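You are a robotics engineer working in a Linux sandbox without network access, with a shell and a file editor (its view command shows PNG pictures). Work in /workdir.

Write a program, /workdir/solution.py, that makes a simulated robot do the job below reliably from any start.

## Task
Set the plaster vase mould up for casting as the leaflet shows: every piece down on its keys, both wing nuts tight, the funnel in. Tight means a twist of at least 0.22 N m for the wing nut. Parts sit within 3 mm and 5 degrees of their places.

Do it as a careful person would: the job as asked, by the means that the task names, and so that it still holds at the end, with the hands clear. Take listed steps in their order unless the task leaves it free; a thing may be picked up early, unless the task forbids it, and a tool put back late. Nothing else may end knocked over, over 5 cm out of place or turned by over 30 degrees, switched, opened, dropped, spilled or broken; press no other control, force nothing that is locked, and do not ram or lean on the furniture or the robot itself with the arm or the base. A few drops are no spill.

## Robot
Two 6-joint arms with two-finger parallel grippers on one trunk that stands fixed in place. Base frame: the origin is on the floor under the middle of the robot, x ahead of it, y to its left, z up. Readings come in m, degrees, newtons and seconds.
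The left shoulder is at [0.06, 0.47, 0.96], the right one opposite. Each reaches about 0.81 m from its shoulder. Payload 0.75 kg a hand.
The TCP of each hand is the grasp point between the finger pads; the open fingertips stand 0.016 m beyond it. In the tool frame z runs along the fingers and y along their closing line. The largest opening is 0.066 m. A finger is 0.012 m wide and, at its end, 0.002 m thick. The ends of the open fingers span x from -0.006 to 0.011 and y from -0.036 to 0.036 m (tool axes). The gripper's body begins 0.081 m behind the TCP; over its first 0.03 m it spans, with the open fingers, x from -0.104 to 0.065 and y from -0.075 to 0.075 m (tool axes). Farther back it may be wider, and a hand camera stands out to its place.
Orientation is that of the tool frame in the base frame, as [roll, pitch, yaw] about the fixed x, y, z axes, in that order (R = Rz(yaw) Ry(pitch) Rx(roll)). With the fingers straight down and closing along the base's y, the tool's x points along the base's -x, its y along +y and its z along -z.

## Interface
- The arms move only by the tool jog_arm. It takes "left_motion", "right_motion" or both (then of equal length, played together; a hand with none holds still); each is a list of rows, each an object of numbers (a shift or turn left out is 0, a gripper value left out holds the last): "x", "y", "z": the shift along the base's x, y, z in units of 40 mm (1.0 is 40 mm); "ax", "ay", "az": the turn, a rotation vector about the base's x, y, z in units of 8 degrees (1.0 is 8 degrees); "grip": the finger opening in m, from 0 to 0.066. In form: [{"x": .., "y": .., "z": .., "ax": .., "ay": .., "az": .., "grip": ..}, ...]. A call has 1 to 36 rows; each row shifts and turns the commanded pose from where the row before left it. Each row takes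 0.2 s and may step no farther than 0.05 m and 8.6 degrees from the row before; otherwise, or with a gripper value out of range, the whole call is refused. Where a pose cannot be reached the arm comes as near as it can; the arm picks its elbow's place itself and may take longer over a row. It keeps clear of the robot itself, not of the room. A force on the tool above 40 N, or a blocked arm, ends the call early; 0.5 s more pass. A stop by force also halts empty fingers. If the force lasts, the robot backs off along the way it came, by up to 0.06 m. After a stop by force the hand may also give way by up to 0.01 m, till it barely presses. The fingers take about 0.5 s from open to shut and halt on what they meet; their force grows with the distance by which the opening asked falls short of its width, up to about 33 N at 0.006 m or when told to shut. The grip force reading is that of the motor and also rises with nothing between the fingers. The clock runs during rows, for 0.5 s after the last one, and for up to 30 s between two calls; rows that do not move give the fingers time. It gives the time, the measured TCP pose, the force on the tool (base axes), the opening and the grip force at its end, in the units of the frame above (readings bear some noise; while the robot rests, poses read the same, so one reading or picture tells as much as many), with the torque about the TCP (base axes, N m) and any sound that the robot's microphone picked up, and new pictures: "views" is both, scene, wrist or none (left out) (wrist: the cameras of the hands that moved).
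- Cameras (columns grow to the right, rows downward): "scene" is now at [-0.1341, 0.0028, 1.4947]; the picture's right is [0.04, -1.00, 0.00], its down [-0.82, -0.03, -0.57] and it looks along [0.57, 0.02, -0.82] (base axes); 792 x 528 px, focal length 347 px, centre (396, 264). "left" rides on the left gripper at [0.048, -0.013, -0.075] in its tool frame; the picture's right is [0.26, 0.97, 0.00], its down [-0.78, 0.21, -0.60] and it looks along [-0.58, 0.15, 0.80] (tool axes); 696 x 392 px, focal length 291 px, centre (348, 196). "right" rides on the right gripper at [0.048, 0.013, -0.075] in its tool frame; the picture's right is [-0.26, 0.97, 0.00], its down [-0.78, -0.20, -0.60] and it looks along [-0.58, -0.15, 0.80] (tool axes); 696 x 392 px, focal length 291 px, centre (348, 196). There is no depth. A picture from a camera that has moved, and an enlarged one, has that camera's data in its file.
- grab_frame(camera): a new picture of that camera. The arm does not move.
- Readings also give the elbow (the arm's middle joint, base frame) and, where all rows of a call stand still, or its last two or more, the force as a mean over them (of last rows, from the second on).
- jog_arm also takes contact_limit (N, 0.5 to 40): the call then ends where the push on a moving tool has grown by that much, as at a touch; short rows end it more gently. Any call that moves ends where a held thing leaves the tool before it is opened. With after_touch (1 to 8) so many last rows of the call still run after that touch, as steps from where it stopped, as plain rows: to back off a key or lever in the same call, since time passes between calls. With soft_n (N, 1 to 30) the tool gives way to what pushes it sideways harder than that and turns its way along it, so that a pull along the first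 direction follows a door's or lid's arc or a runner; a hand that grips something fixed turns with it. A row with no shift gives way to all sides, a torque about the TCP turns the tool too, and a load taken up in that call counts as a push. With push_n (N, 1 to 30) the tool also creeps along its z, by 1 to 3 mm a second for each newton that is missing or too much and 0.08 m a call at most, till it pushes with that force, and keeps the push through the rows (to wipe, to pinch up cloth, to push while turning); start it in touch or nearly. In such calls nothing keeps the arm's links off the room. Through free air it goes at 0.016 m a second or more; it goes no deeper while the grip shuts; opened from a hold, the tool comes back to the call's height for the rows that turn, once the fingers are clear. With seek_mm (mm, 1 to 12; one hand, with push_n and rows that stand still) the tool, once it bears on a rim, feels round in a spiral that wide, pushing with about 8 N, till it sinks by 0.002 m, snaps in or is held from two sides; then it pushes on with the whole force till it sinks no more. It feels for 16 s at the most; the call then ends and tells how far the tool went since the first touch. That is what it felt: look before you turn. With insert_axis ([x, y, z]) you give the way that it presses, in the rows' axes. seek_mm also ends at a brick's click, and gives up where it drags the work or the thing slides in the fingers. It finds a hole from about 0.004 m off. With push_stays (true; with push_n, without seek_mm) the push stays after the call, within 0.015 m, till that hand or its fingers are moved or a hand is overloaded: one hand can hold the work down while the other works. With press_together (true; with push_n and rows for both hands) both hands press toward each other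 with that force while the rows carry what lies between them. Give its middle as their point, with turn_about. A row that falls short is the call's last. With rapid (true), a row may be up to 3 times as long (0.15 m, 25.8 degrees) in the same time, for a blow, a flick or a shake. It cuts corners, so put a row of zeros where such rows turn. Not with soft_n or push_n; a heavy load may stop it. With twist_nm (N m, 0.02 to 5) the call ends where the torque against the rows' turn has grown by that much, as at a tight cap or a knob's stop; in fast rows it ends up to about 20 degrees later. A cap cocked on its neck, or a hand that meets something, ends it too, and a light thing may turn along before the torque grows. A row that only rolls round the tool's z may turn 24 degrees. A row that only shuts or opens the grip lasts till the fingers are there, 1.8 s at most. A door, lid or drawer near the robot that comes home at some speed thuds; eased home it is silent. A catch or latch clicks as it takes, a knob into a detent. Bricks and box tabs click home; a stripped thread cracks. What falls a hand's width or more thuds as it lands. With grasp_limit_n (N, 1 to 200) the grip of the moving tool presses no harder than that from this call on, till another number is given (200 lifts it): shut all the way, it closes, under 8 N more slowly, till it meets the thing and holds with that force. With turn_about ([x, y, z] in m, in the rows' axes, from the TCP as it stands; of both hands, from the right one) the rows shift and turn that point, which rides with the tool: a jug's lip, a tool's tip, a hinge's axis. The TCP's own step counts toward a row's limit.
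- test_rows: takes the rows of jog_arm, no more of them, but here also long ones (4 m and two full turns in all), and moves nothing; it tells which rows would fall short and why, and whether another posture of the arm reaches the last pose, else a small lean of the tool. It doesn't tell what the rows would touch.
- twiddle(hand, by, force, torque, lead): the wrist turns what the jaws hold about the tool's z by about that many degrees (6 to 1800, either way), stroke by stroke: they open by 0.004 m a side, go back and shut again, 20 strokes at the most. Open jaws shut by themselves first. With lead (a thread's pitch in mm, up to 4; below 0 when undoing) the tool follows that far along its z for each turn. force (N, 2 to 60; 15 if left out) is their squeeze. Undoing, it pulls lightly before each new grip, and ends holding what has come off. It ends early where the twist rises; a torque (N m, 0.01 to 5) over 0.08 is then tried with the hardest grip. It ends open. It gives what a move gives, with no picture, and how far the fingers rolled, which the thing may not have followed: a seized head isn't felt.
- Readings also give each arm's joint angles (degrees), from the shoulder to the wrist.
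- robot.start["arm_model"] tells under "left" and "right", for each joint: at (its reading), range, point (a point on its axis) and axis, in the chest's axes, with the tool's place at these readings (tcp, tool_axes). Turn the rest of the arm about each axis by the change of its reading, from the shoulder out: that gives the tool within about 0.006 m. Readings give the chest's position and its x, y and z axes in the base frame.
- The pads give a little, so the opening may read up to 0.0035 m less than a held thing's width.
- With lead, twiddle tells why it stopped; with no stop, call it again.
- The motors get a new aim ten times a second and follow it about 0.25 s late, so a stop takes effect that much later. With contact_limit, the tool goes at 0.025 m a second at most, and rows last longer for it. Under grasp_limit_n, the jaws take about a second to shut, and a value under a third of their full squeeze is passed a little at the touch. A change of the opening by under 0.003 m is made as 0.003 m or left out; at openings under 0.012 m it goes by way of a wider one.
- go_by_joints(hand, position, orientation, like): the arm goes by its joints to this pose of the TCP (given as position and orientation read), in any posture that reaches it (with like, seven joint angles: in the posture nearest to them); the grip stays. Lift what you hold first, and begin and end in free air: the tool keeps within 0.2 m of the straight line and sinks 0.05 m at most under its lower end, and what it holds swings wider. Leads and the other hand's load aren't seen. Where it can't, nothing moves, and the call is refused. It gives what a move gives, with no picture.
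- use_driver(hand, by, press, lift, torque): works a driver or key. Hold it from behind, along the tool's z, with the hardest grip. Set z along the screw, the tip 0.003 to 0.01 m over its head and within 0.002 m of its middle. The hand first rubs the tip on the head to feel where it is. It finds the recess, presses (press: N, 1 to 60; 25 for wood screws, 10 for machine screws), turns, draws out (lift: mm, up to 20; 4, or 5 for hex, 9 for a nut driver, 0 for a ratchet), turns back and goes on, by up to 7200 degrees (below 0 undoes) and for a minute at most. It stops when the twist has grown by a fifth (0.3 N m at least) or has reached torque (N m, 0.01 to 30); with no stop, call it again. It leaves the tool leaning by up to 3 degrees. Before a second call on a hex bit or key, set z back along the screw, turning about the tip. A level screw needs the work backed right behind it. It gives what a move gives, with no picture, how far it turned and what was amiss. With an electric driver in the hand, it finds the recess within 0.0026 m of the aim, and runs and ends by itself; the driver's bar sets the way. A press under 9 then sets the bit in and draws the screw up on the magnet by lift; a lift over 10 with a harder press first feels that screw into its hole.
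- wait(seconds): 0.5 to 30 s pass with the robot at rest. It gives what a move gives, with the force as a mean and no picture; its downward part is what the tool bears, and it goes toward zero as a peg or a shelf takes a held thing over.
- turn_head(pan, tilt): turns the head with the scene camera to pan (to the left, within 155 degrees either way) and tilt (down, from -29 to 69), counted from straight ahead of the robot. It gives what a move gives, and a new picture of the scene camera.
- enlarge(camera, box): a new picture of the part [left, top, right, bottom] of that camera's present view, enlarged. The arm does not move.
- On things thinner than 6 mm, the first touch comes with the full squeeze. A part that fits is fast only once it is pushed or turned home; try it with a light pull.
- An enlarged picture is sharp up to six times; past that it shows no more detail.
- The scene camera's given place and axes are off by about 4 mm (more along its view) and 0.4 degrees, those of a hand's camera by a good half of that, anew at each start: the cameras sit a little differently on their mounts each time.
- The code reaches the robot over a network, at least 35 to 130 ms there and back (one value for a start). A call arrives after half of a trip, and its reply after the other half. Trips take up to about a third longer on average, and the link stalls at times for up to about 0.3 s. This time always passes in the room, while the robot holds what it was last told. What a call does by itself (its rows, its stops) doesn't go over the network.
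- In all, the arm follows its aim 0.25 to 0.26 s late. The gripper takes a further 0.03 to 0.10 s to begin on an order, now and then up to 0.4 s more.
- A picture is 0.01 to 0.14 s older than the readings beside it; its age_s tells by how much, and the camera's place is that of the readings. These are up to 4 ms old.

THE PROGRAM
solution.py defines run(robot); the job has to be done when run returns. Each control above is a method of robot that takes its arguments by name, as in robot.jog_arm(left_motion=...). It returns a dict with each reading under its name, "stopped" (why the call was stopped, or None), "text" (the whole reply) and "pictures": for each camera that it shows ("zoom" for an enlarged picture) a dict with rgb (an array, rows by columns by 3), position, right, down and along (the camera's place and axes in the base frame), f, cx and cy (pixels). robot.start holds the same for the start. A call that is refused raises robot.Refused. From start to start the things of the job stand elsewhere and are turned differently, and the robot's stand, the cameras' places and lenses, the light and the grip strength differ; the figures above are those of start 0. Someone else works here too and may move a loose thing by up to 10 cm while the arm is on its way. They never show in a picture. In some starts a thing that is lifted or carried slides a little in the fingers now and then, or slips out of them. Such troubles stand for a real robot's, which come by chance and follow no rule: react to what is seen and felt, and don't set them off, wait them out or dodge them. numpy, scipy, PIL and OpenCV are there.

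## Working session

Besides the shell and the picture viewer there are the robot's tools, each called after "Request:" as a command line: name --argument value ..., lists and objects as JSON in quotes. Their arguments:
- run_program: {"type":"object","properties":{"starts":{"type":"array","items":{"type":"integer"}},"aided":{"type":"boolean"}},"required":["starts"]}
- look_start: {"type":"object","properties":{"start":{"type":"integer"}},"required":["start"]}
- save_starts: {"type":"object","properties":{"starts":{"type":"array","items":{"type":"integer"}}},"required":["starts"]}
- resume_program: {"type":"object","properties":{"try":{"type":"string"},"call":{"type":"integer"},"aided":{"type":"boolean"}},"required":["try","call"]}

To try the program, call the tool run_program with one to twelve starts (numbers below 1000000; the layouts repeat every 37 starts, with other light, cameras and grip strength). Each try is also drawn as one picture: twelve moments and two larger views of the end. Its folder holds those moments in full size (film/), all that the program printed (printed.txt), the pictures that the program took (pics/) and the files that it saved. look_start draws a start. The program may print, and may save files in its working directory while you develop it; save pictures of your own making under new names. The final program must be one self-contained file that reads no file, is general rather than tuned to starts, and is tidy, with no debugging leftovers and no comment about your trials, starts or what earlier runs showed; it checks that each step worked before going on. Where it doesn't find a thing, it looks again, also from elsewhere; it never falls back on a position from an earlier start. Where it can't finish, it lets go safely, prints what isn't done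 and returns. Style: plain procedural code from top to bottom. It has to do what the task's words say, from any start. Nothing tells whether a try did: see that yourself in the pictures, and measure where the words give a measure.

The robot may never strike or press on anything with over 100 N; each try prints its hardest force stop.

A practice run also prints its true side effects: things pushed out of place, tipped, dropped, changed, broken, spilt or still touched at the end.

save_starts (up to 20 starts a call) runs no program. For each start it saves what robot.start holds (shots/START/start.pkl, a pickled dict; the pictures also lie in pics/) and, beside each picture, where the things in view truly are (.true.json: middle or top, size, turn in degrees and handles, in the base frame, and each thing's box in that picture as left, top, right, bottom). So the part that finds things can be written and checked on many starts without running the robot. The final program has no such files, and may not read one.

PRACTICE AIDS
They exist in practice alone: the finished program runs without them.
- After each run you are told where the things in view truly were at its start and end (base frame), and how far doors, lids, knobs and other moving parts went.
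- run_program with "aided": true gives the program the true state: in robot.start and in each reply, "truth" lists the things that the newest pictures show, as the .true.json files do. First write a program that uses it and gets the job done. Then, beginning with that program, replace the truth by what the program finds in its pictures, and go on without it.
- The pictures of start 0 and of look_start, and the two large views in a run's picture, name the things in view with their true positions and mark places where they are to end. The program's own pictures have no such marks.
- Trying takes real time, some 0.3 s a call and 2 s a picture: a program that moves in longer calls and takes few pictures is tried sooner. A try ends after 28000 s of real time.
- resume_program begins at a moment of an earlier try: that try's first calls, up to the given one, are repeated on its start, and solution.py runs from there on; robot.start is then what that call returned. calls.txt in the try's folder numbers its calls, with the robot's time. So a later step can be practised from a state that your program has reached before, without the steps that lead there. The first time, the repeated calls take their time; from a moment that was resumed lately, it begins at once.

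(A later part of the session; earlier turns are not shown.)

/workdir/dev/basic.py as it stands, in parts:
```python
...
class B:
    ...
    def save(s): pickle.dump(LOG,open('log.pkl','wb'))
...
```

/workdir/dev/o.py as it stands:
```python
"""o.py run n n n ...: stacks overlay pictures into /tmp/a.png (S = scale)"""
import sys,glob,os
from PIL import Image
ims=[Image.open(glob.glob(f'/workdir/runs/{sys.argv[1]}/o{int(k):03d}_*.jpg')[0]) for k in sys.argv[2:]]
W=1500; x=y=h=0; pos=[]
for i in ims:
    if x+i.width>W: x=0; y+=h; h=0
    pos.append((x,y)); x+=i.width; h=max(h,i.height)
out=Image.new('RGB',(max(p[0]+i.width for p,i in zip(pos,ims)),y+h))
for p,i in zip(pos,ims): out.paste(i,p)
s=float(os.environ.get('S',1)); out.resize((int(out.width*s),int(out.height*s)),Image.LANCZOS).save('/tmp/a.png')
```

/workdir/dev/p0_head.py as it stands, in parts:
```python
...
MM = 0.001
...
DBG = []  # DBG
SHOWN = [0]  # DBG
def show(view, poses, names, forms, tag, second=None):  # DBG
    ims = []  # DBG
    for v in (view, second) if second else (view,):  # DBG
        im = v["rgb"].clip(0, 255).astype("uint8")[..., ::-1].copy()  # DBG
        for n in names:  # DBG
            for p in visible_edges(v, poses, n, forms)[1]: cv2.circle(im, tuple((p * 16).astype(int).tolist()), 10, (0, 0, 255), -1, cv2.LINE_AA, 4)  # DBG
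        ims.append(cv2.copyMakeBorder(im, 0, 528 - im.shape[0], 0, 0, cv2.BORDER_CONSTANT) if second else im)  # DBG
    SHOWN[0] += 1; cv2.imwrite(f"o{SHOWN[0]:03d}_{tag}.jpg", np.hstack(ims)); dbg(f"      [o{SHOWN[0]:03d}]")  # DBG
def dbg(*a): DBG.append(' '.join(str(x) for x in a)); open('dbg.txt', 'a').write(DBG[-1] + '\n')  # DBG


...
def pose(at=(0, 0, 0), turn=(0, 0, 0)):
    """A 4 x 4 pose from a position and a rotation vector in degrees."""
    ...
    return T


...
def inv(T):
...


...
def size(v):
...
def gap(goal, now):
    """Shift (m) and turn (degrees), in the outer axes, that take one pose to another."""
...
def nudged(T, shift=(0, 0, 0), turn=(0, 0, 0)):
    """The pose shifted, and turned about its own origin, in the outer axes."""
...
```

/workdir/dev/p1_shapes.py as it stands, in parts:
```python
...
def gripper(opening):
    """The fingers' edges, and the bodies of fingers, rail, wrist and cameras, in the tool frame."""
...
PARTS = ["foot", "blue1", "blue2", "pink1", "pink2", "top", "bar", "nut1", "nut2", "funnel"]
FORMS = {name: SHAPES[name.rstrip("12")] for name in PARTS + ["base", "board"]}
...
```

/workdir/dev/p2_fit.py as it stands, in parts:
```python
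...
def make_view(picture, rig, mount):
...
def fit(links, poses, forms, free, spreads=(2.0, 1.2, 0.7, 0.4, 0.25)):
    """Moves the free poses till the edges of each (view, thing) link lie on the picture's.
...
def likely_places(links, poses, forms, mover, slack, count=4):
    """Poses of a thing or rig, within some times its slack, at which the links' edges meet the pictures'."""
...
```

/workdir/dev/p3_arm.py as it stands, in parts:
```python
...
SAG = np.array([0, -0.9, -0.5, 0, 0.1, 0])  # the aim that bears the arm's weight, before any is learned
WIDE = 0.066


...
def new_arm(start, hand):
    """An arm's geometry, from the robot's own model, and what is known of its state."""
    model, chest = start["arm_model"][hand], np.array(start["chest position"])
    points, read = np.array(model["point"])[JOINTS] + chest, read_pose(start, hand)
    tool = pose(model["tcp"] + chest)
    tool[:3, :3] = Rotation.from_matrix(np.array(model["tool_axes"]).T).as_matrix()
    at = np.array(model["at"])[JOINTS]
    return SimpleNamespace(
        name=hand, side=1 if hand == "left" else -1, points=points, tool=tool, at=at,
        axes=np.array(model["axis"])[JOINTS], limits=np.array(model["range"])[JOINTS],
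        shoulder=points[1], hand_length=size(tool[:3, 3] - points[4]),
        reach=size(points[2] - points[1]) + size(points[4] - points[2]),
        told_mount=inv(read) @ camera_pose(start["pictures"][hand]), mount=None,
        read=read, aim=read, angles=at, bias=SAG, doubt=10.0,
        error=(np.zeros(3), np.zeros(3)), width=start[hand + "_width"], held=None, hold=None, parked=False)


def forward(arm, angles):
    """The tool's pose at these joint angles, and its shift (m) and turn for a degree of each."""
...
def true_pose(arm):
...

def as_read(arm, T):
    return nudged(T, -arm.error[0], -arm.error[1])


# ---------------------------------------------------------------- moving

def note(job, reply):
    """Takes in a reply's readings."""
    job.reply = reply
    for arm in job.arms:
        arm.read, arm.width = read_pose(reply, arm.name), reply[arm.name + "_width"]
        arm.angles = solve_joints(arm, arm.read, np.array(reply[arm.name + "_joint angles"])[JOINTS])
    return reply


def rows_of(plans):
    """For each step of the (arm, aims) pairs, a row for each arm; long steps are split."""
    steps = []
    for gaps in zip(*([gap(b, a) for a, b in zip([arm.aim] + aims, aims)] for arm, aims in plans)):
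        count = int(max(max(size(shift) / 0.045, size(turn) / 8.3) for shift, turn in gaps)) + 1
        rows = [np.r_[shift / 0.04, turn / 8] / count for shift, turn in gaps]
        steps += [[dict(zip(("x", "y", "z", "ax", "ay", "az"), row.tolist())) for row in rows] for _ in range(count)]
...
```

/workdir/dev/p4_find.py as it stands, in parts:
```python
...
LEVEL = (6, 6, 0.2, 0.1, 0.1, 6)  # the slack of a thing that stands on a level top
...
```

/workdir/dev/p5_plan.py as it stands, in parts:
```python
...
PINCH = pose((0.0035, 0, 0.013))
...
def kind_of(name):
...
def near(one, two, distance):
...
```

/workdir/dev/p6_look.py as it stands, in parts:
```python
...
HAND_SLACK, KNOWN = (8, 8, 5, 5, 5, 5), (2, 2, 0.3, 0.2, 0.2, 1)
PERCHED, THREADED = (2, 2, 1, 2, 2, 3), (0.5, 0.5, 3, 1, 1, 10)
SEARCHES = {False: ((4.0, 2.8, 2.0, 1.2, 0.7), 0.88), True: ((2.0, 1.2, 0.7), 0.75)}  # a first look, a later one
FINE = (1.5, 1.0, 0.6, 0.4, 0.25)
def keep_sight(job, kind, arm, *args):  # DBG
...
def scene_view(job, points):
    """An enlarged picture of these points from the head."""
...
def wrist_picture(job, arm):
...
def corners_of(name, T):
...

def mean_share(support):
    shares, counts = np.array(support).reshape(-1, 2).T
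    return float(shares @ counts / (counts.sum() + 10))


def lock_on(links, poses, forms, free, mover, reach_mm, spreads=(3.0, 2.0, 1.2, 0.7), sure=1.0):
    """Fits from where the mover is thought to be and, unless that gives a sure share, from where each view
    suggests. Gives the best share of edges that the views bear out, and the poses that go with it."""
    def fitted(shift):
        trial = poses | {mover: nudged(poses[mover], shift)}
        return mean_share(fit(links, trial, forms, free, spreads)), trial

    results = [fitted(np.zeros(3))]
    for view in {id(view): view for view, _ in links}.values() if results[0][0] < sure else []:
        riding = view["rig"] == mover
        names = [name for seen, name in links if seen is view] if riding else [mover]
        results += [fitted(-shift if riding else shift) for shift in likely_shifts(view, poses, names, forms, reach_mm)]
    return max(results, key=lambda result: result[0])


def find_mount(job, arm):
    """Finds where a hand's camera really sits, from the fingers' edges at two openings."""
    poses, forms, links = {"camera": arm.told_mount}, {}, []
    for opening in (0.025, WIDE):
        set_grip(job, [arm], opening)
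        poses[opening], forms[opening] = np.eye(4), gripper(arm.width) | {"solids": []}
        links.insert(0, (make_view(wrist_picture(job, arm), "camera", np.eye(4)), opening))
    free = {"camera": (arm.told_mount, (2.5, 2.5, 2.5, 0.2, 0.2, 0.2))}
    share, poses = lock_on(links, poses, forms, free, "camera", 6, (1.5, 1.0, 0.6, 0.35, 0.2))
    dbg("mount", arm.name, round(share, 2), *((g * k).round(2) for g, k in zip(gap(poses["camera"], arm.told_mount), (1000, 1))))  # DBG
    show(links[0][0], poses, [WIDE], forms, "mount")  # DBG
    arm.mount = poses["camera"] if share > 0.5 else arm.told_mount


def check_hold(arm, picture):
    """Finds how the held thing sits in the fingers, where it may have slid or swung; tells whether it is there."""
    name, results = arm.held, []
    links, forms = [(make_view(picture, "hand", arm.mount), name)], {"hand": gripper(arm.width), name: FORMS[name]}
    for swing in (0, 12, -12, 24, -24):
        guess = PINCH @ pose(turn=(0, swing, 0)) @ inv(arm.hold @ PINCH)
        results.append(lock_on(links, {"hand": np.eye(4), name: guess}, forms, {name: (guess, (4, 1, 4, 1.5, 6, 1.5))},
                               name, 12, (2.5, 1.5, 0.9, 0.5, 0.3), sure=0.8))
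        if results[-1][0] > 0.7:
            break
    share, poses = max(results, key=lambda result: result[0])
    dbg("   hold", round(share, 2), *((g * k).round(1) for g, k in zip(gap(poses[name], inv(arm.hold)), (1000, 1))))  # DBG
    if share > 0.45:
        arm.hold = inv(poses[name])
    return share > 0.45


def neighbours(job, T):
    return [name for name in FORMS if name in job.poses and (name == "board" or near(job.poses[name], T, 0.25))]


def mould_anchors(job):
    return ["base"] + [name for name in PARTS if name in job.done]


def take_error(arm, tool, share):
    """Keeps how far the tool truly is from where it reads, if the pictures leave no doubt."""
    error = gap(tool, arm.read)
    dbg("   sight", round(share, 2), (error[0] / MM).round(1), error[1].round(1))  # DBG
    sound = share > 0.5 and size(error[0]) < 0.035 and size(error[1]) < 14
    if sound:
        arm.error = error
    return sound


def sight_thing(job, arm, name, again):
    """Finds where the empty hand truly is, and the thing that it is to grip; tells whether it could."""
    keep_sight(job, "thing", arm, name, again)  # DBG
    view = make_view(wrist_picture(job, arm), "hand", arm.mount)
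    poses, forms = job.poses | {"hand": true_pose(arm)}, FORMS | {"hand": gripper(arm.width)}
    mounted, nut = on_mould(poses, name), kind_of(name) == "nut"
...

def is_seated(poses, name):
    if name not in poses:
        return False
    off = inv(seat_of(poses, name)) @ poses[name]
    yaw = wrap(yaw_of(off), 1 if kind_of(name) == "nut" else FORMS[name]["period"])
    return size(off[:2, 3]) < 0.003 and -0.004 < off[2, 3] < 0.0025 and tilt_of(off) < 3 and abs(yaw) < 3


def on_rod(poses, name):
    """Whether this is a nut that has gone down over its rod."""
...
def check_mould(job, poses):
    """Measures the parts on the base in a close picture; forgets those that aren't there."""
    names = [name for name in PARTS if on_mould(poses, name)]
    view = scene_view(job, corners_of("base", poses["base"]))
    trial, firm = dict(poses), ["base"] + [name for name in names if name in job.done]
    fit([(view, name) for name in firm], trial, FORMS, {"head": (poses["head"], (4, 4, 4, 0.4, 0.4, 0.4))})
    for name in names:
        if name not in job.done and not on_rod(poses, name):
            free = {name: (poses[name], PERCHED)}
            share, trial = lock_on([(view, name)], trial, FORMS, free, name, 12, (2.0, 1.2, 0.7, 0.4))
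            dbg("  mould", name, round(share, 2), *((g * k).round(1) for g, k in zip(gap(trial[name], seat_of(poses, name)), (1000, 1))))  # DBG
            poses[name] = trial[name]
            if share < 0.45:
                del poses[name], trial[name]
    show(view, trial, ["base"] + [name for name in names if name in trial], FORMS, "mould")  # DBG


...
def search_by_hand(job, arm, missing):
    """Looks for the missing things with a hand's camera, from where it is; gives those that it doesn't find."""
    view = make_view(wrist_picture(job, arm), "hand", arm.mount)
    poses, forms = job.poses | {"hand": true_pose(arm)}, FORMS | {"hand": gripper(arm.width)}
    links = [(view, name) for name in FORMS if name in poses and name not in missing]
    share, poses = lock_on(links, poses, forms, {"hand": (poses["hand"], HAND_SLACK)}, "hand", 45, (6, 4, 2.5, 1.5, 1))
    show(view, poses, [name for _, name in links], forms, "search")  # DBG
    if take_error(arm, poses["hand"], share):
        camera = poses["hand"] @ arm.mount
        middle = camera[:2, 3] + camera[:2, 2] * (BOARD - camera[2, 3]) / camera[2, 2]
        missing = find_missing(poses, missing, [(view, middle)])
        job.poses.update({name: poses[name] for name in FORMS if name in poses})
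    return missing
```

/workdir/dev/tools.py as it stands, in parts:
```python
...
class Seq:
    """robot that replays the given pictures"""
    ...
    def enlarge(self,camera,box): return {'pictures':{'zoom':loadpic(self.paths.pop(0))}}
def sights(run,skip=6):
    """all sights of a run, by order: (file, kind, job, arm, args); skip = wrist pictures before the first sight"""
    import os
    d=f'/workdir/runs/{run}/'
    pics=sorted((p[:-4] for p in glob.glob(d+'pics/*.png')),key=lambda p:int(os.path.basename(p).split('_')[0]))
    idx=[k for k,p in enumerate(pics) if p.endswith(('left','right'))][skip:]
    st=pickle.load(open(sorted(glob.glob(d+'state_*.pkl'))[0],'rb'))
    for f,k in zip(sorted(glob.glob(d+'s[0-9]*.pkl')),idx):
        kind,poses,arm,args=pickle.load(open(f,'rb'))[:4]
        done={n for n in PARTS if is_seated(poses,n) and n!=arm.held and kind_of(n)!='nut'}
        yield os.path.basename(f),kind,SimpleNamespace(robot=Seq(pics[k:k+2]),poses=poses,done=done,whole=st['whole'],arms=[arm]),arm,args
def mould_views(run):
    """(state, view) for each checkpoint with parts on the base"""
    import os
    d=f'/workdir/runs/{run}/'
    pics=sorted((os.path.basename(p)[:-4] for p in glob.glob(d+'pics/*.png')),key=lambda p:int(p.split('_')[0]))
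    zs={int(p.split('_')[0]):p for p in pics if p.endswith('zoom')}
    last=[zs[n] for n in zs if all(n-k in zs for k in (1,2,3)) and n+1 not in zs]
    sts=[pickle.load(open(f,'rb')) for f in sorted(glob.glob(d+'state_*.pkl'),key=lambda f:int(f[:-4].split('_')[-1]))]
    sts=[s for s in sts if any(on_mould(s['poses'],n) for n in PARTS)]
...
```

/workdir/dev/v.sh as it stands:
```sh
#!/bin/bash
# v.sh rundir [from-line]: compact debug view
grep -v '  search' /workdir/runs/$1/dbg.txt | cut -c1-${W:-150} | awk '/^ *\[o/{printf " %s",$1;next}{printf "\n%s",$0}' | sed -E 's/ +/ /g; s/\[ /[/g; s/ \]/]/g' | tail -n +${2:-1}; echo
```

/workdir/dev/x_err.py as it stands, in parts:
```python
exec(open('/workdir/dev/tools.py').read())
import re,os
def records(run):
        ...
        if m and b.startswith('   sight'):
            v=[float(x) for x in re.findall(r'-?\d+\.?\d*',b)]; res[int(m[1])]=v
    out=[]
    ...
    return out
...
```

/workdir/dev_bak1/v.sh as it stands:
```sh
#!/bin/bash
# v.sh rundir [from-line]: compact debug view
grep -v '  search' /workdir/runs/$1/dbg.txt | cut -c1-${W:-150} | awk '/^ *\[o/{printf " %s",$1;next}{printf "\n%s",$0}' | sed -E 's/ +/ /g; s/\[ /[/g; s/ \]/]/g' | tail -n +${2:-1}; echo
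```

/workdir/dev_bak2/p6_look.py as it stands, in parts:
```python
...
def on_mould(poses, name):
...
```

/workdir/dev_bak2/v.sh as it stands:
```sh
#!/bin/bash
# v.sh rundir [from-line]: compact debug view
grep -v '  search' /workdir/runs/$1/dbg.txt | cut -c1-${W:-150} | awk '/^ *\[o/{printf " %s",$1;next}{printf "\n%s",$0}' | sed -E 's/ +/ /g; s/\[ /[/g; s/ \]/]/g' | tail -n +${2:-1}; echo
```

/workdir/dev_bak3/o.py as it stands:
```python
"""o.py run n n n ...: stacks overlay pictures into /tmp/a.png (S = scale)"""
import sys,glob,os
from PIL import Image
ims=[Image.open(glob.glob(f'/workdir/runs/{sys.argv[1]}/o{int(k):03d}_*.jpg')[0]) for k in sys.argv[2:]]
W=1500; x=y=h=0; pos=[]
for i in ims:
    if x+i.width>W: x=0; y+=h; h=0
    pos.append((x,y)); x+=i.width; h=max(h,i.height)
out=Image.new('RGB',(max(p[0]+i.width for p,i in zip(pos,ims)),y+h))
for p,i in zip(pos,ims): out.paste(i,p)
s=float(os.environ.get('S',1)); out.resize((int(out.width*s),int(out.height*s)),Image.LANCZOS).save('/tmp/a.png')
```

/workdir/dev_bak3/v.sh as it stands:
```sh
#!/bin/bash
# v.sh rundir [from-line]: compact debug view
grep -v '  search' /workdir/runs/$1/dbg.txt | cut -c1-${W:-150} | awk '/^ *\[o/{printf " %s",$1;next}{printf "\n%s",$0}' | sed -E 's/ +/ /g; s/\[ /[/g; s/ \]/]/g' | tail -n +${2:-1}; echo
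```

View /tmp/a.png

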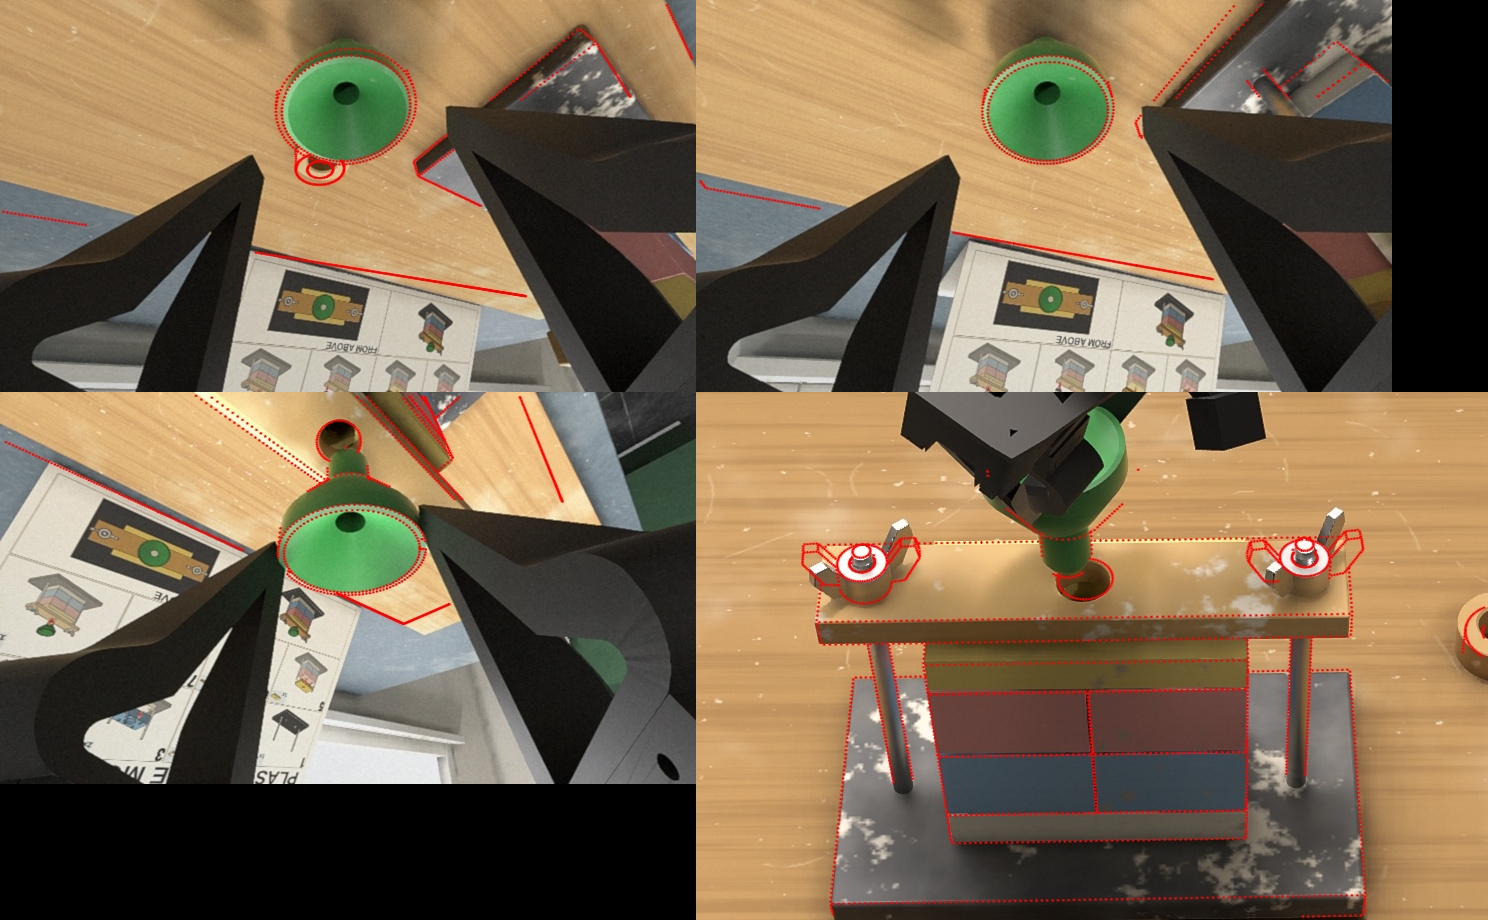

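```bash
cd /workdir/dev; python3 - <<'E'
s=open('p6_look.py').read()
i=s.index('def mean_share'); j=s.index('def find_mount')
s=s[:i]+'''def mean_share(support):
    shares, counts = np.array(support).reshape(-1, 2).T
    return float(shares @ counts / (counts.sum() + 10))


def borne_out(links, support, mover):
    """The share of edges that the pictures bear out, in those links that change as the mover moves."""
    views = {}
    for (view, name), entry in zip(links, support):
        if (view["rig"] == mover) != (name == mover):
            views.setdefault(id(view), []).append(entry)
    counts = [sum(count for _, count in entries) for entries in views.values()]
    return mean_share([(np.dot(*np.transpose(entries)) / max(count, 1), min(count, 200))
                       for entries, count in zip(views.values(), counts)])


def lock_on(links, poses, forms, free, mover, reach, sure=1.0, spreads=(1.8, 1.1, 0.7, 0.45)):
    """Fits from where the mover is thought to be and, unless that gives a sure share, from the places within
    its reach that the views suggest. Gives the best share of edges borne out, and the poses that go with it."""
    def fitted(start):
        trial = poses | {mover: start}
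        return borne_out(links, fit(links, trial, forms, free, spreads), mover), trial

    results = [fitted(poses[mover])]
    if results[0][0] < sure:
        results += map(fitted, likely_places(links, poses, forms, mover, reach))
    return max(results, key=lambda result: result[0])


'''+s[j:]
s=s.replace('''lock_on(links, poses, forms, free, "camera", 6, (1.5, 1.0, 0.6, 0.35, 0.2))''','''lock_on(links, poses, forms, free, "camera", (3, 3, 2, 0.2, 0.2, 0.2), 1, (1.5, 1.0, 0.6, 0.35, 0.2))''')
i=s.index('def check_hold'); j=s.index('def is_seated')
s=s[:i]+'''def check_hold(arm, picture):
    """Finds how the held thing sits in the fingers, where it may have slid or swung; tells whether it is there."""
    name = arm.held
    links, forms = [(make_view(picture, "hand", arm.mount), name)], {"hand": gripper(arm.width), name: FORMS[name]}
    results = []
    for swing in (0, 20, -20):
        guess = PINCH @ pose(turn=(0, swing, 0)) @ inv(arm.hold @ PINCH)
        results.append(lock_on(links, {"hand": np.eye(4), name: guess}, forms, {name: (guess, (4, 1, 4, 1.5, 6, 1.5))},
                               name, (6, 0.7, 6, 1, 8, 1), 0.85, (1.5, 0.9, 0.5, 0.3)))
        if results[-1][0] > 0.7:
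            break
    share, poses = max(results, key=lambda result: result[0])
    dbg("   hold", round(share, 2), *((g * k).round(1) for g, k in zip(gap(poses[name], inv(arm.hold)), (1000, 1))))  # DBG
    if share > 0.45:
        arm.hold = inv(poses[name])
    return share > 0.45


def neighbours(job, T):
    return [name for name in FORMS if name in job.poses and (name == "board" or near(job.poses[name], T, 0.25))]


def mould_anchors(job):
    return ["base"] + [name for name in PARTS if name in job.done]


def take_error(arm, tool, share, telling):
    """Keeps how far the tool truly is from where it reads, if the pictures leave no doubt."""
    error = gap(tool, arm.read)
    dbg("   sight", round(share, 2), (error[0] / MM).round(1), error[1].round(1), "off", ((error[0] - arm.error[0]) / MM).round(1), (error[1] - arm.error[1]).round(1), "L" * int(telling))  # DBG
    sound = share > 0.6 and size(error[0]) < 0.035 and size(error[1]) < 14
    if sound:
        arm.error = error
        if telling:
            learn_error(arm)
    return sound


def sight_thing(job, arm, name, again):
    """Finds where the empty hand truly is, and the thing that it is to grip; tells whether it could."""
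    keep_sight(job, "thing", arm, name, again)  # DBG
    view = make_view(wrist_picture(job, arm), "hand", arm.mount)
    poses, forms = job.poses | {"hand": true_pose(arm)}, FORMS | {"hand": gripper(arm.width)}
    mounted, nut = on_mould(poses, name), kind_of(name) == "nut"
    others = mould_anchors(job) if mounted else neighbours(job, poses["hand"])
    names = [name] + [other for other in others if other != name]
    links, free = [(view, other) for other in names], {"hand": (poses["hand"], HAND_SLACK)}
    _, poses = lock_on(links, poses, forms, free, "hand", *SEARCHES[again])
    slack = (THREADED if nut else PERCHED) if mounted else LEVEL
    reach = np.r_[slack[:5], 40 if nut else slack[5]]
    _, poses = lock_on(links[:1], poses, forms, {name: (poses[name], reach)}, name, reach, 0.88)
    free |= {other: (poses[other], KNOWN if other != name else slack) for other in names}
    support = fit(links, poses, forms, free, FINE)
    dbg("   thing", *((g * k).round(1) for g, k in zip(gap(poses[name], job.poses[name]), (1000, 1))), ' '.join(f"{n}:{s:.2f}/{c}" for (v, n), (s, c) in zip(links, support) if c))  # DBG
    show(view, poses, names, forms, "sight")  # DBG
    if not take_error(arm, poses["hand"], mean_share(support[:1]), not again and mean_share(support) > 0.75):
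        return False
    job.poses[name] = poses[name]
    return True


def sight_load(job, arm, anchors, again):
    """Finds where the hand and its load truly are, against the anchors if there are any; tells whether it could."""
    keep_sight(job, "load", arm, anchors, again)  # DBG
    picture, name = wrist_picture(job, arm), arm.held
    if not check_hold(arm, picture):
        return False
    fingers = [planes @ inv(arm.hold) for planes in gripper(arm.width)["solids"]]
    forms = FORMS | {name: FORMS[name] | {"solids": FORMS[name]["solids"] + fingers}}
    poses = job.poses | {name: true_pose(arm) @ inv(arm.hold)}
    view = make_view(picture, name, arm.hold @ arm.mount)
    head = scene_view(job, np.vstack([corners_of(other, poses[other]) for other in anchors[:1] + [name]]))
    others = [other for other in neighbours(job, poses[name]) if other not in anchors + [name]]
    main = [(head, name)] + list(itertools.product((view, head), anchors))
    links = main + [(view, other) for other in others]
    free = {name: (poses[name], HAND_SLACK)}
    if anchors:
        free["head"] = poses["head"], (1.5, 1.5, 1.5, 0.1, 0.1, 0.1)
    _, poses = lock_on(links, poses, forms, free, name, *SEARCHES[again])
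    support = fit(links, poses, forms, free | {other: (poses[other], KNOWN) for other in others}, FINE)
    dbg("   load", ' '.join(f"{'H' if v is head else ''}{n}:{s:.2f}/{c}" for (v, n), (s, c) in zip(links, support) if c and (v is view or n == name)))  # DBG
    show(view, poses, anchors + others + [name], forms, "sight", head)  # DBG
    share = borne_out(links, support, name)
    return take_error(arm, poses[name] @ arm.hold, share, not again and share > 0.75)


'''+s[j:]
s=s.replace('''SEARCHES = {False: ((4.0, 2.8, 2.0, 1.2, 0.7), 0.88), True: ((2.0, 1.2, 0.7), 0.75)}  # a first look, a later one''','''SEARCHES = {False: ((8, 8, 6, 4, 4, 4), 1.0), True: ((5, 5, 4, 2.5, 2.5, 2.5), 0.8)}  # a first look, a later one''')
s=s.replace('''lock_on([(view, name)], trial, FORMS, free, name, 12, (2.0, 1.2, 0.7, 0.4))''','''lock_on([(view, name)], trial, FORMS, free, name, (8, 8, 4, 3, 3, 6))''')
s=s.replace('''"hand", 45, (6, 4, 2.5, 1.5, 1))''','''"hand", (8, 8, 6, 4, 4, 4), 1, (4, 2.5, 1.5, 1))''').replace('''if take_error(arm, poses["hand"], share):''','''if take_error(arm, poses["hand"], share, False):''')
open('p6_look.py','w').write(s)
s=open('p3_arm.py').read()
s=s.replace('''        error=(np.zeros(3), np.zeros(3)), width''','''        offsets=np.zeros(9), spread=np.diag(OFFSETS ** 2), error=(np.zeros(3), np.zeros(3)), width''')
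s=s.replace('''WIDE = 0.066
''','''OFFSETS = np.array([1, 1, 1.5, 3, 3, 3, 5, 3, 3])  # how far the joints (degrees) and the whole arm (mm) may read wrong
WIDE = 0.066
''')
s=s.replace('''def as_read(arm, T):
    return nudged(T, -arm.error[0], -arm.error[1])
''','''def as_read(arm, T):
    return nudged(T, -arm.error[0], -arm.error[1])


def error_rates(arm, angles):
    """How the tool's error (mm, degrees) follows from the offsets of the joints and of the whole arm."""
    return np.c_[forward(arm, angles)[1] / np.repeat([MM, 1], 3)[:, None], np.eye(6)[:, :3]]


def expected_error(arm, angles):
    error = error_rates(arm, angles) @ arm.offsets
    return error[:3] * MM, error[3:]


def learn_error(arm):
    """Refines the arm's offsets by the error that has just been seen."""
    rates, spread = error_rates(arm, arm.angles), arm.spread + np.diag((0.08 * OFFSETS) ** 2)
    gain = spread @ rates.T @ np.linalg.inv(rates @ spread @ rates.T + np.diag(np.repeat([2.0, 0.7], 3) ** 2))
    arm.offsets = arm.offsets + gain @ (np.r_[arm.error[0] / MM, arm.error[1]] - rates @ arm.offsets)
    arm.spread = spread - gain @ rates @ spread
''')
open('p3_arm.py','w').write(s)
E
cat > t_sight.py <<'E'
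"""t_sight.py tag mode starts...: replays recorded sights (mode first|all); results in /tmp/sights/tag_N.pkl"""
import os; os.environ['OMP_NUM_THREADS']='1'; os.environ['OPENBLAS_NUM_THREADS']='1'
__name__='x'; exec(open('/workdir/dev/x_err.py').read()); cv2.setNumThreads(1)
exec(open('/workdir/dev/p0_head.py').read().split('def dbg')[0].split('SHOWN = [0]  # DBG')[1].replace('SHOWN[0] += 1; cv2.imwrite(f"o{SHOWN[0]:03d}_{tag}.jpg", np.hstack(ims)); dbg(f"      [o{SHOWN[0]:03d}]")','cv2.imwrite(OUT[0],np.hstack(ims))'))
OUT=['']; os.makedirs('/tmp/sights',exist_ok=True)
def bench(tag,mode,s,batch='021',only=None,limit=200):
    run=f'{batch}_start{s}'; old={x.n:x for x in records(run)}; model={}; out=[]; last={}
    for f,kind,job,arm,args in sights(run):
        n=int(f[1:4])
        if n>limit or (mode=='first' and args[-1]) or (only and n not in only): continue
        arm.offsets,arm.spread=model.get(arm.name,(np.zeros(9),np.diag(OFFSETS**2)))
        if not args[-1]: arm.error=expected_error(arm,arm.angles)
        if kind=='load': job.done|={a for a in args[0] if a!='base'}
        if kind=='thing' and args[0] in('nut1','nut2') and on_mould(job.poses,args[0]): job.done|={a for a in ('nut1','nut2') if a!=args[0] and on_rod(job.poses,a)}
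        DBG.clear(); t0=time.time(); OUT[0]=f'/tmp/sights/{s}_{n}.jpg'; name=arm.held or args[0]
        try: ok=(sight_thing if kind=='thing' else sight_load)(job,arm,*args)
        except Exception as e: print('ERR',s,n,repr(e)); continue
        model[arm.name]=arm.offsets,arm.spread
        line=[l for l in DBG if l.startswith('   sight')]; v=[float(x) for x in re.findall(r'-?\d+\.?\d*',line[0])] if line else [0]*13
        out.append(dict(s=s,n=n,kind=kind,name=name,again=args[-1],ok=ok,share=v[0],err=np.array(v[1:7]),inn=np.array(v[7:13]),old=n in old and (old[n].share,old[n].err),t=time.time()-t0,log=list(DBG)))
    pickle.dump(out,open(f'/tmp/sights/{tag}_{s}.pkl','wb')); return out
if len(sys.argv)>3:
    for s in sys.argv[3:]: bench(sys.argv[1],sys.argv[2],int(s))
E
cat > r_sight.py <<'E'
import pickle,glob,sys,numpy as np
np.set_printoptions(precision=1,suppress=True,linewidth=170)
R=[r for f in sorted(glob.glob(f'/tmp/sights/{sys.argv[1]}_*.pkl')) for r in pickle.load(open(f,'rb'))]
lim=float(sys.argv[2]) if len(sys.argv)>2 else .7
for kind in('thing','load'):
    for name in ('base','foot','blue','pink','top','bar','nut','funnel'):
        r=[x for x in R if x['kind']==kind and x['name'].rstrip('12')==name]
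        if r: print(kind,name,len(r),'share',np.percentile([x['share']*100 for x in r],[0,10,50,90]).round(),'t',np.mean([x['t'] for x in r]).round(1))
for x in R:
    if x['share']<lim: print(x['s'],x['n'],x['kind'],x['name'],x['share'],'old',x['old'] and x['old'][0],'inn',x['inn'],' '.join(l.split(']')[-1] if 'thing' in l else l[:12] if 'hold' in l else l[7:] for l in x['log'] if 'sight' not in l)[:120])
E
(python3 t_sight.py a first 0 2 4 6 8 10 & python3 t_sight.py a first 1 3 5 7 9 11; wait) 2>&1 | tail; python3 r_sight.py a .68 | cut -c1-200
```

```text
thing base 26 share [17. 43. 90. 93.] t 0.4
thing foot 18 share [73. 77. 82. 86.] t 0.5
thing blue 23 share [89. 90. 92. 94.] t 0.4
thing pink 20 share [89. 91. 91. 93.] t 0.3
thing top 9 share [94. 95. 95. 95.] t 0.3
thing bar 23 share [94. 95. 96. 96.] t 0.4
thing nut 129 share [ 0. 69. 85. 91.] t 0.4
thing funnel 13 share [86. 89. 94. 95.] t 0.4
load foot 11 share [91. 92. 94. 95.] t 0.5
load blue 23 share [89. 92. 94. 96.] t 0.6
load pink 19 share [87. 92. 95. 96.] t 0.7
load top 8 share [91. 94. 97. 97.] t 0.9
load bar 20 share [73. 88. 94. 96.] t 0.7
load nut 92 share [ 0. 83. 91. 94.] t 0.6
load funnel 18 share [44. 78. 85. 92.] t 0.8
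0 125 thing nut2 0.67 old 0.84 inn [ 0.8  1.3  1.9 -0.   0.3  0.2]  nut2:0.69/259 base:0.95/59 top:0.94/48 bar:0.99/113
10 145 load funnel 0.44 old 0.58 inn [-1.5  0.9 -0.7 -0.  -0.1 -0. ]    hold 0.9   Hfunnel:1.00/8
4 19 thing nut2 0.0 old 0.91 inn [ 6.8 -0.7  9.8  0.2  1.8  0.7]  foot:0.74/355 board:0.87/617
4 21 load nut2 0 old 0.86 inn [0 0 0 0 0 0]    hold 0.32
4 31 thing nut1 0.0 old 0.92 inn [ 1.4 -1.1  8.3  0.3  1.3 -0.4]  board:0.87/476
4 41 thing nut1 0.0 old 0.9 inn [ 2.7  6.   9.3 -0.1  1.3 -0.1]  board:0.79/808
4 61 thing nut1 0.0 old 0.91 inn [-3.2 -9.2 -5.3 -3.5  3.3 -1.8]  nut2:0.54/272 base:0.67/49 board:0.68/143
4 71 thing nut1 0.0 old 0.9 inn [13.6 -7.4 31.3  0.   5.   1. ]  board:0.95/635
4 91 thing nut1 0.0 old 0.91 inn [ 1.5 -0.1  8.9 -0.1  1.3 -0.3]  board:0.78/467
4 101 thing nut1 0.0 old 0.9 inn [ 0.9  1.6  3.7 -0.   0.6 -0.1]  board:0.74/816
4 121 thing nut1 0.0 old 0.91 inn [14.1 -7.8 30.   0.1  4.8  0.8]  board:0.95/638
4 133 load nut1 0.61 old 0.92 inn [ 0.9 -4.8  3.9  0.5  0.6 -0.2]    hold 0.47  Hnut1:0.00/72 board:0.86/401
4 143 thing nut1 0.32 old 0.84 inn [-7.1  1.2  0.3  0.4 -0.8 -0.1]  nut1:0.33/270 board:0.73/678
4 145 load nut1 0 old 0.92 inn [0 0 0 0 0 0]    hold 0.33
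4 157 load nut2 0 old 0.89 inn [0 0 0 0 0 0]    hold 0.28
4 167 thing base 0.17 old 0.9 inn [-1.3 -3.3 19.6  1.   2.1 -0.8]  base:0.17/344 board:0.73/640
4 169 thing base 0.23 old 0.84 inn [ 2.3  0.4  5.   0.2  0.3 -0. ]  base:0.24/284 nut2:0.21/276 board:0.64/895
4 179 thing nut1 0.0 old 0.87 inn [-6.8  7.1  5.5 -0.2 -0.  -0.4]  top:0.84/199 board:0.88/185
4 181 load nut1 0 old 0.95 inn [0 0 0 0 0 0]    hold 0.41
4 191 thing base 0.43 old 0.91 inn [20.8  5.  24.8 -1.6  7.4 -0.1]  base:0.44/636 board:0.95/817
4 193 thing base 0.43 old 0.81 inn [ 3.8  0.7 17.  -0.2  2.3 -0.8]  base:0.51/53 board:0.88/522
5 126 thing nut2 0.62 old 0.89 inn [-1.3 -0.5  0.3 -0.4 -0.4  0.1]  nut2:0.65/243 base:0.79/117 foot:0.95/157 blue1:0.86/114 blue2:0.97/74 pink1:0.88/109 pink2:0.98/63 top:0.99/182 bar:0.
8 86 thing nut1 0.48 old 0.57 inn [ 0.1 -1.6 -0.4 -0.   0.1 -0.1]  nut1:0.50/274 base:0.99/97 foot:0.96/51 blue1:1.00/12 blue2:1.00/24 pink2:0.98/49 top:0.91/116 bar:0.97/229
```

```bash
cd /workdir/dev; ls ../runs/021_start4/ | grep -E "^o0[0-3]" | tr '\n' ' ' | cut -c1-600; echo; ls ../runs/021_start4/pics | grep png | head -50 | tr '\n' ' '; python3 o.py 021_start4 19 31; python3 - <<'E'
from PIL import Image
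a=Image.open('/tmp/a.png'); b=[Image.open(f'/tmp/sights/4_{n}.jpg') for n in (19,31)]
o=Image.new('RGB',(a.width,a.height*2)); o.paste(a,(0,0)); [o.paste(x,(696*k,a.height)) for k,x in enumerate(b)]; o.resize((o.width*3//4,o.height*3//4)).save('/tmp/a.png')
E
```

```text
o001_mount.jpg o002_mount.jpg o003_sight.jpg o004_sight.jpg o005_sight.jpg o006_sight.jpg o007_sight.jpg o008_sight.jpg o009_sight.jpg o010_sight.jpg o011_search.jpg o012_search.jpg o013_search.jpg o014_search.jpg o015_search.jpg o016_search.jpg o017_search.jpg o018_search.jpg o019_sight.jpg o020_sight.jpg o021_sight.jpg o022_sight.jpg o023_search.jpg o024_search.jpg o025_search.jpg o026_search.jpg o027_search.jpg o028_search.jpg o029_search.jpg o030_search.jpg o031_sight.jpg o032_sight.jpg o033_search.jpg o034_search.jpg o035_search.jpg o036_search.jpg o037_search.jpg o038_search.jpg o039_sea

000_left.png 000_right.png 000_scene.png 007_scene.png 008_zoom.png 009_zoom.png 010_zoom.png 014_left.png 016_left.png 023_right.png 025_right.png 034_left.png 037_left.png 047_left.png 048_zoom.png 052_left.png 053_zoom.png 062_zoom.png 063_zoom.png 064_zoom.png 069_right.png 072_right.png 080_right.png 081_zoom.png 084_right.png 085_zoom.png 094_zoom.png 095_zoom.png 096_zoom.png 098_left.png 1000_zoom.png 1001_zoom.png 1002_zoom.png 1004_left.png 1006_left.png 1008_left.png 1010_left.png 1014_right.png 1016_right.png 1018_right.png 101_left.png 1020_right.png 1026_left.png 1030_left.png 1037_left.png 1038_zoom.png 103_left.png 1041_left.png 1042_zoom.png 1045_left.png 
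```

View /tmp/a.png

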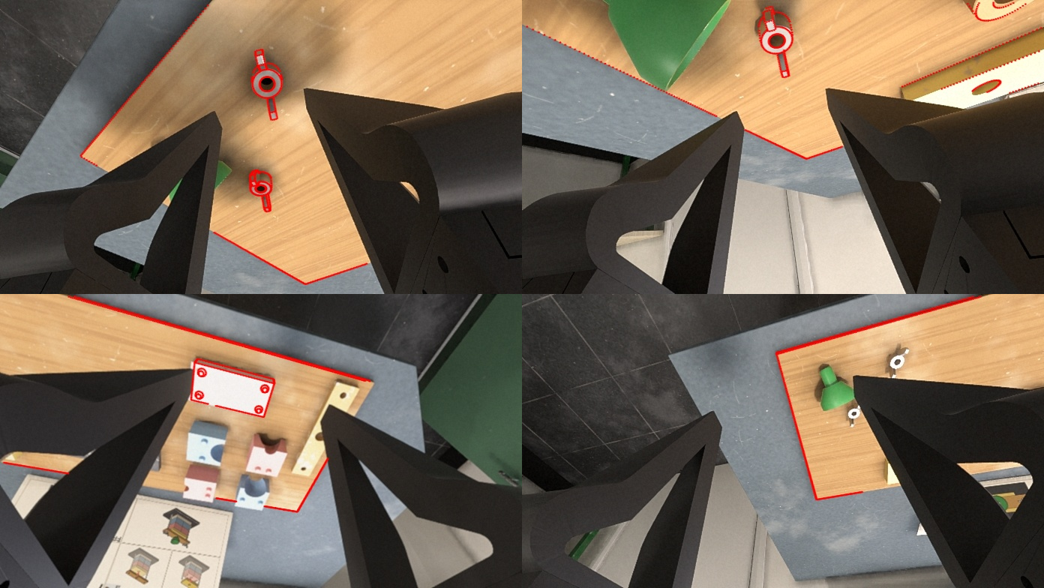

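```bash
cd /workdir/dev; python3 - <<'E'
s=open('tools.py').read()
i=s.index('def sights(run'); j=s.index('def mould_views')
s=s[:i]+'''def sights(run):
    """all sights of a run, by order: (file, kind, job, arm, args)"""
    import os
    d=f'/workdir/runs/{run}/'
    pics=sorted((p[:-4] for p in glob.glob(d+'pics/*.png')),key=lambda p:int(os.path.basename(p).split('_')[0]))
    idx=[k for k,p in enumerate(pics) if p.endswith(('left','right'))][2:]
    st=pickle.load(open(sorted(glob.glob(d+'state_*.pkl'))[0],'rb')); at=0
    for f in sorted(glob.glob(d+'s[0-9]*.pkl')):
        kind,poses,arm,args=pickle.load(open(f,'rb'))[:4]
        off=lambda k:size(np.array(json.load(open(pics[k]+'.json'))['position'])-(arm.read@arm.told_mount)[:3,3])
        while at<len(idx) and (off(idx[at])>0.004 or not pics[idx[at]].endswith(arm.name)): at+=1
        if at==len(idx): return
        k=idx[at]; at+=1
        done={n for n in PARTS if is_seated(poses,n) and n!=arm.held and kind_of(n)!='nut'}
        yield os.path.basename(f),kind,SimpleNamespace(robot=Seq(pics[k:k+2]),poses=poses,done=done,whole=st['whole'],arms=[arm]),arm,args
'''+s[j:]
open('tools.py','w').write(s)
E
(python3 t_sight.py a all 0 2 4 6 8 10 & python3 t_sight.py a all 1 3 5 7 9 11; wait) 2>&1 | tail; python3 r_sight.py a .70 | cut -c1-170
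```

```text
thing base 52 share [66. 84. 91. 94.] t 0.4
thing foot 30 share [73. 78. 84. 88.] t 0.5
thing blue 46 share [87. 89. 93. 94.] t 0.4
thing pink 40 share [89. 91. 92. 94.] t 0.3
thing top 18 share [93. 95. 95. 96.] t 0.3
thing bar 46 share [94. 95. 96. 96.] t 0.3
thing nut 449 share [37. 81. 85. 90.] t 0.4
thing funnel 26 share [86. 86. 94. 95.] t 0.4
load foot 33 share [84. 89. 92. 95.] t 0.4
load blue 79 share [68. 85. 93. 95.] t 0.6
load pink 75 share [81. 87. 93. 96.] t 0.6
load top 30 share [91. 94. 96. 97.] t 0.7
load bar 101 share [37. 68. 92. 97.] t 0.9
load nut 282 share [53. 83. 88. 93.] t 0.6
load funnel 165 share [36. 74. 80. 87.] t 1.0
0 125 thing nut2 0.67 old 0.84 inn [ 0.8  1.3  1.9 -0.   0.3  0.2]  nut2:0.69/259 base:0.95/59 top:0.94/48 bar:0.99/113
1 94 load bar 0.69 old 0.84 inn [-0.8 -0.2 -0.4  0.6  0.4 -0. ]    hold 0.93  Hbar:0.69/361 base:0.77/52 top:0.04/26 nut1:1.00/10 board:0.80/200
1 98 load bar 0.68 old 0.84 inn [ 0.8  0.1 -0.6  0.6  1.5  0.4]    hold 0.95  Hbar:0.75/372 base:0.37/46 top:0.00/25 board:0.81/175
1 100 load bar 0.67 old 0.83 inn [-0.1 -0.3  0.2  0.9  1.8  0.6]    hold 0.93  Hbar:0.74/366 base:0.14/57 top:0.27/33 nut1:0.88/8 board:0.84/184
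1 104 load bar 0.68 old 0.83 inn [-2.4 -0.2  2.5 -0.6 -0.6 -0.3]    hold 0.93  Hbar:0.73/350 base:0.77/53 top:0.04/26 nut1:0.75/8 nut2:0.09/11 board:0.76/187
1 106 load bar 0.67 old 0.84 inn [-2.1 -0.2  2.8 -0.6 -0.3 -0.3]    hold 0.95  Hbar:0.68/355 base:0.84/56 top:0.04/27 board:0.74/184
10 116 thing nut1 0.62 old 0.59 inn [ 0.5  0.2  0.2 -0.1 -0.   0. ]  nut1:0.64/259 base:0.91/171 foot:0.97/158 blue1:0.89/92 blue2:0.91/119 pink1:0.85/82 pink2:0.79/63 to
10 139 load funnel 0.67 old 0.62 inn [ 0.9  0.  -0.1 -0.1  0.3  0.1]    hold 0.86  Hfunnel:0.68/41 pink2:0.93/29 top:0.50/54 bar:0.57/159 nut1:0.26/39 nut2:0.09/54 board:
10 145 load funnel 0.44 old 0.58 inn [-1.5  0.9 -0.7 -0.  -0.1 -0. ]    hold 0.9   Hfunnel:1.00/8
11 122 thing nut2 0.6 old 0.86 inn [1.  0.2 0.  0.2 4.1 1.9]  nut2:0.63/221 base:0.90/73 pink2:1.00/6 top:0.88/33 bar:0.92/102
2 138 load funnel 0.55 old 0.63 inn [-0.9  1.4  2.1 -1.2  0.1 -0.3]    hold 0.88  Hfunnel:0.50/14 base:0.35/31 foot:0.20/5 blue2:0.50/34 pink1:0.49/57 top:0.39/99 bar:0.7
2 156 load funnel 0.36 old 0.5 inn [-5.9 -0.9 -8.5 -3.1  1.9  3.9]    hold 0.9   Hfunnel:0.29/63 foot:0.29/35 blue1:0.55/11 base:0.26/77 board:0.47/180
5 105 thing nut2 0.37 old 0.37 inn [ 3.3  2.2 -1.9  1.1  0.1  0.1]  nut2:0.38/246 base:0.75/169 foot:0.97/30 blue1:0.90/62 blue2:0.82/39 pink1:0.89/54 pink2:0.73/48 top:0
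5 126 thing nut2 0.62 old 0.89 inn [-1.3 -0.5  0.3 -0.4 -0.4  0.1]  nut2:0.65/243 base:0.79/117 foot:0.95/157 blue1:0.86/114 blue2:0.97/74 pink1:0.88/109 pink2:0.98/63 to
6 26 thing base 0.66 old 0.76 inn [ 1.   0.5  3.9 -3.4 -4.1  1.2]  base:0.68/376 board:0.95/169
6 54 load blue2 0.68 old 0.78 inn [ 1.7 -1.3  0.5 -0.3  1.1  1.5]    hold 0.86  Hblue2:0.52/193 base:0.96/94 foot:0.78/69 blue1:0.69/39 board:0.98/42
8 86 thing nut1 0.48 old 0.57 inn [ 0.1 -1.6 -0.4 -0.   0.1 -0.1]  nut1:0.50/274 base:0.99/97 foot:0.96/51 blue1:1.00/12 blue2:1.00/24 pink2:0.98/49 top:0.91/116 bar:0.97
8 87 thing nut1 0.56 old 0.6 inn [ 0.9 -0.1 -0.3  0.5 -0.2 -0.7]  nut1:0.59/180 base:0.98/91 top:1.00/41 bar:0.92/86
8 88 thing nut1 0.51 old 0.63 inn [-0.   0.8 -0.5 -0.3  2.3 -0. ]  nut1:0.54/185 base:0.87/114 top:1.00/33 bar:0.85/79
9 26 load nut2 0.53 old 0.45 inn [-0.1  0.5  0.8  2.  -0.5  0. ]    hold 0.9   blue1:0.06/16 pink2:0.79/14 board:1.00/20
9 84 load bar 0.54 old 0.69 inn [-14.5   3.8   4.6  -2.7  -1.3  -4.7]    hold 0.8   Hbar:0.22/364 base:0.39/41 nut2:0.86/252 board:1.00/224
9 85 load bar 0.55 old 0.9 inn [ 0.9 -3.3  0.6 -0.7  0.7  1.1]    hold 0.61  Hbar:0.20/325 base:1.00/15 nut2:0.86/264 board:1.00/208
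9 86 load bar 0.56 old 0.88 inn [-0.2 -0.  -1.8  1.2 -1.1  0.2]    hold 0.54  Hbar:0.22/362 base:1.00/40 top:0.64/67 nut2:0.90/263 board:1.00/247
9 88 load bar 0.56 old 0.74 inn [-3.3  2.9  2.4 -4.3 -1.8 -3.1]    hold 0.8   Hbar:0.19/433 base:0.82/49 top:0.97/34 board:1.00/139
9 89 load bar 0.58 old 0.89 inn [ 5.2 -7.9 -0.9 -0.6  1.7 -0.5]    hold 0.63  Hbar:0.23/445 base:0.65/34 foot:1.00/4 blue1:1.00/19 pink1:1.00/6 pink2:1.00/35 top:1.00/49 
9 90 load bar 0.61 old 0.7 inn [-3.4  2.   4.4 -3.3 -3.2 -0.1]    hold 0.66  Hbar:0.32/401 base:0.96/28 blue1:0.50/18 pink1:0.67/9 pink2:0.81/37 top:0.92/62 board:1.00/20
9 91 load bar 0.37 old 0.62 inn [ 1.8 -5.4  8.7 -2.6 -0.3  1.7]    hold 0.62  Hbar:0.20/409 base:0.47/62 pink2:1.00/17 top:0.43/74 nut2:0.00/57 board:0.69/321
```

```bash
cd /workdir/dev; cat > b.py <<'E'
"""b.py s_n ...: stacks benchmark overlays into /tmp/a.png (S = scale)"""
import sys,os
from PIL import Image
ims=[Image.open(f'/tmp/sights/{k}.jpg') for k in sys.argv[1:]]
W=1500; x=y=h=0; pos=[]
for i in ims:
    if x+i.width>W: x=0; y+=h; h=0
    pos.append((x,y)); x+=i.width; h=max(h,i.height)
out=Image.new('RGB',(max(p[0]+i.width for p,i in zip(pos,ims)),y+h))
for p,i in zip(pos,ims): out.paste(i,p)
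s=float(os.environ.get('S',1)); out.resize((int(out.width*s),int(out.height*s)),Image.LANCZOS).save('/tmp/a.png')
E
S=0.9 python3 b.py 1_94 9_84 6_54; W=200 ./v.sh 021_start1 | grep -B3 -A12 "o094" | cut -c1-170 | grep -v settle
```

```text
 load Hbar:0.67/368 base:0.96/45 top:0.49/61 nut1:1.00/11 board:0.77/184 [o093]
 sight 0.84 [7.4 -1.4 -6.5] [-1.6 -3.5 0.1]
 hold 0.93 [1. -0. -0.7] [-0.1 2.9 -0.3]
 load Hbar:0.69/360 base:0.82/51 top:0.04/27 nut1:1.00/10 board:0.80/199 [o094]
 sight 0.84 [6.4 -1.7 -6.6] [-1.3 -3. -0.1]
 hold 0.94 [0.1 -0. 0.] [-0.1 0.2 -0.1]
 load Hbar:0.72/366 base:0.84/45 top:0.31/35 nut1:1.00/12 board:0.78/193 [o095]
 sight 0.84 [6.7 -1.7 -6.8] [-1. -3.2 0.1]
 lower 22 over 1.9 [0.6 -0.1 23.5] [0.7 -0.5 0.] [3.4, 4.1, 4.1]
 hold 0.94 [-0.6 0.3 -0.1] [-1.2 -2.3 -0.4]
 load Hbar:0.74/346 base:0.86/51 top:0.59/64 nut1:1.00/11 board:0.77/194 [o096]
```

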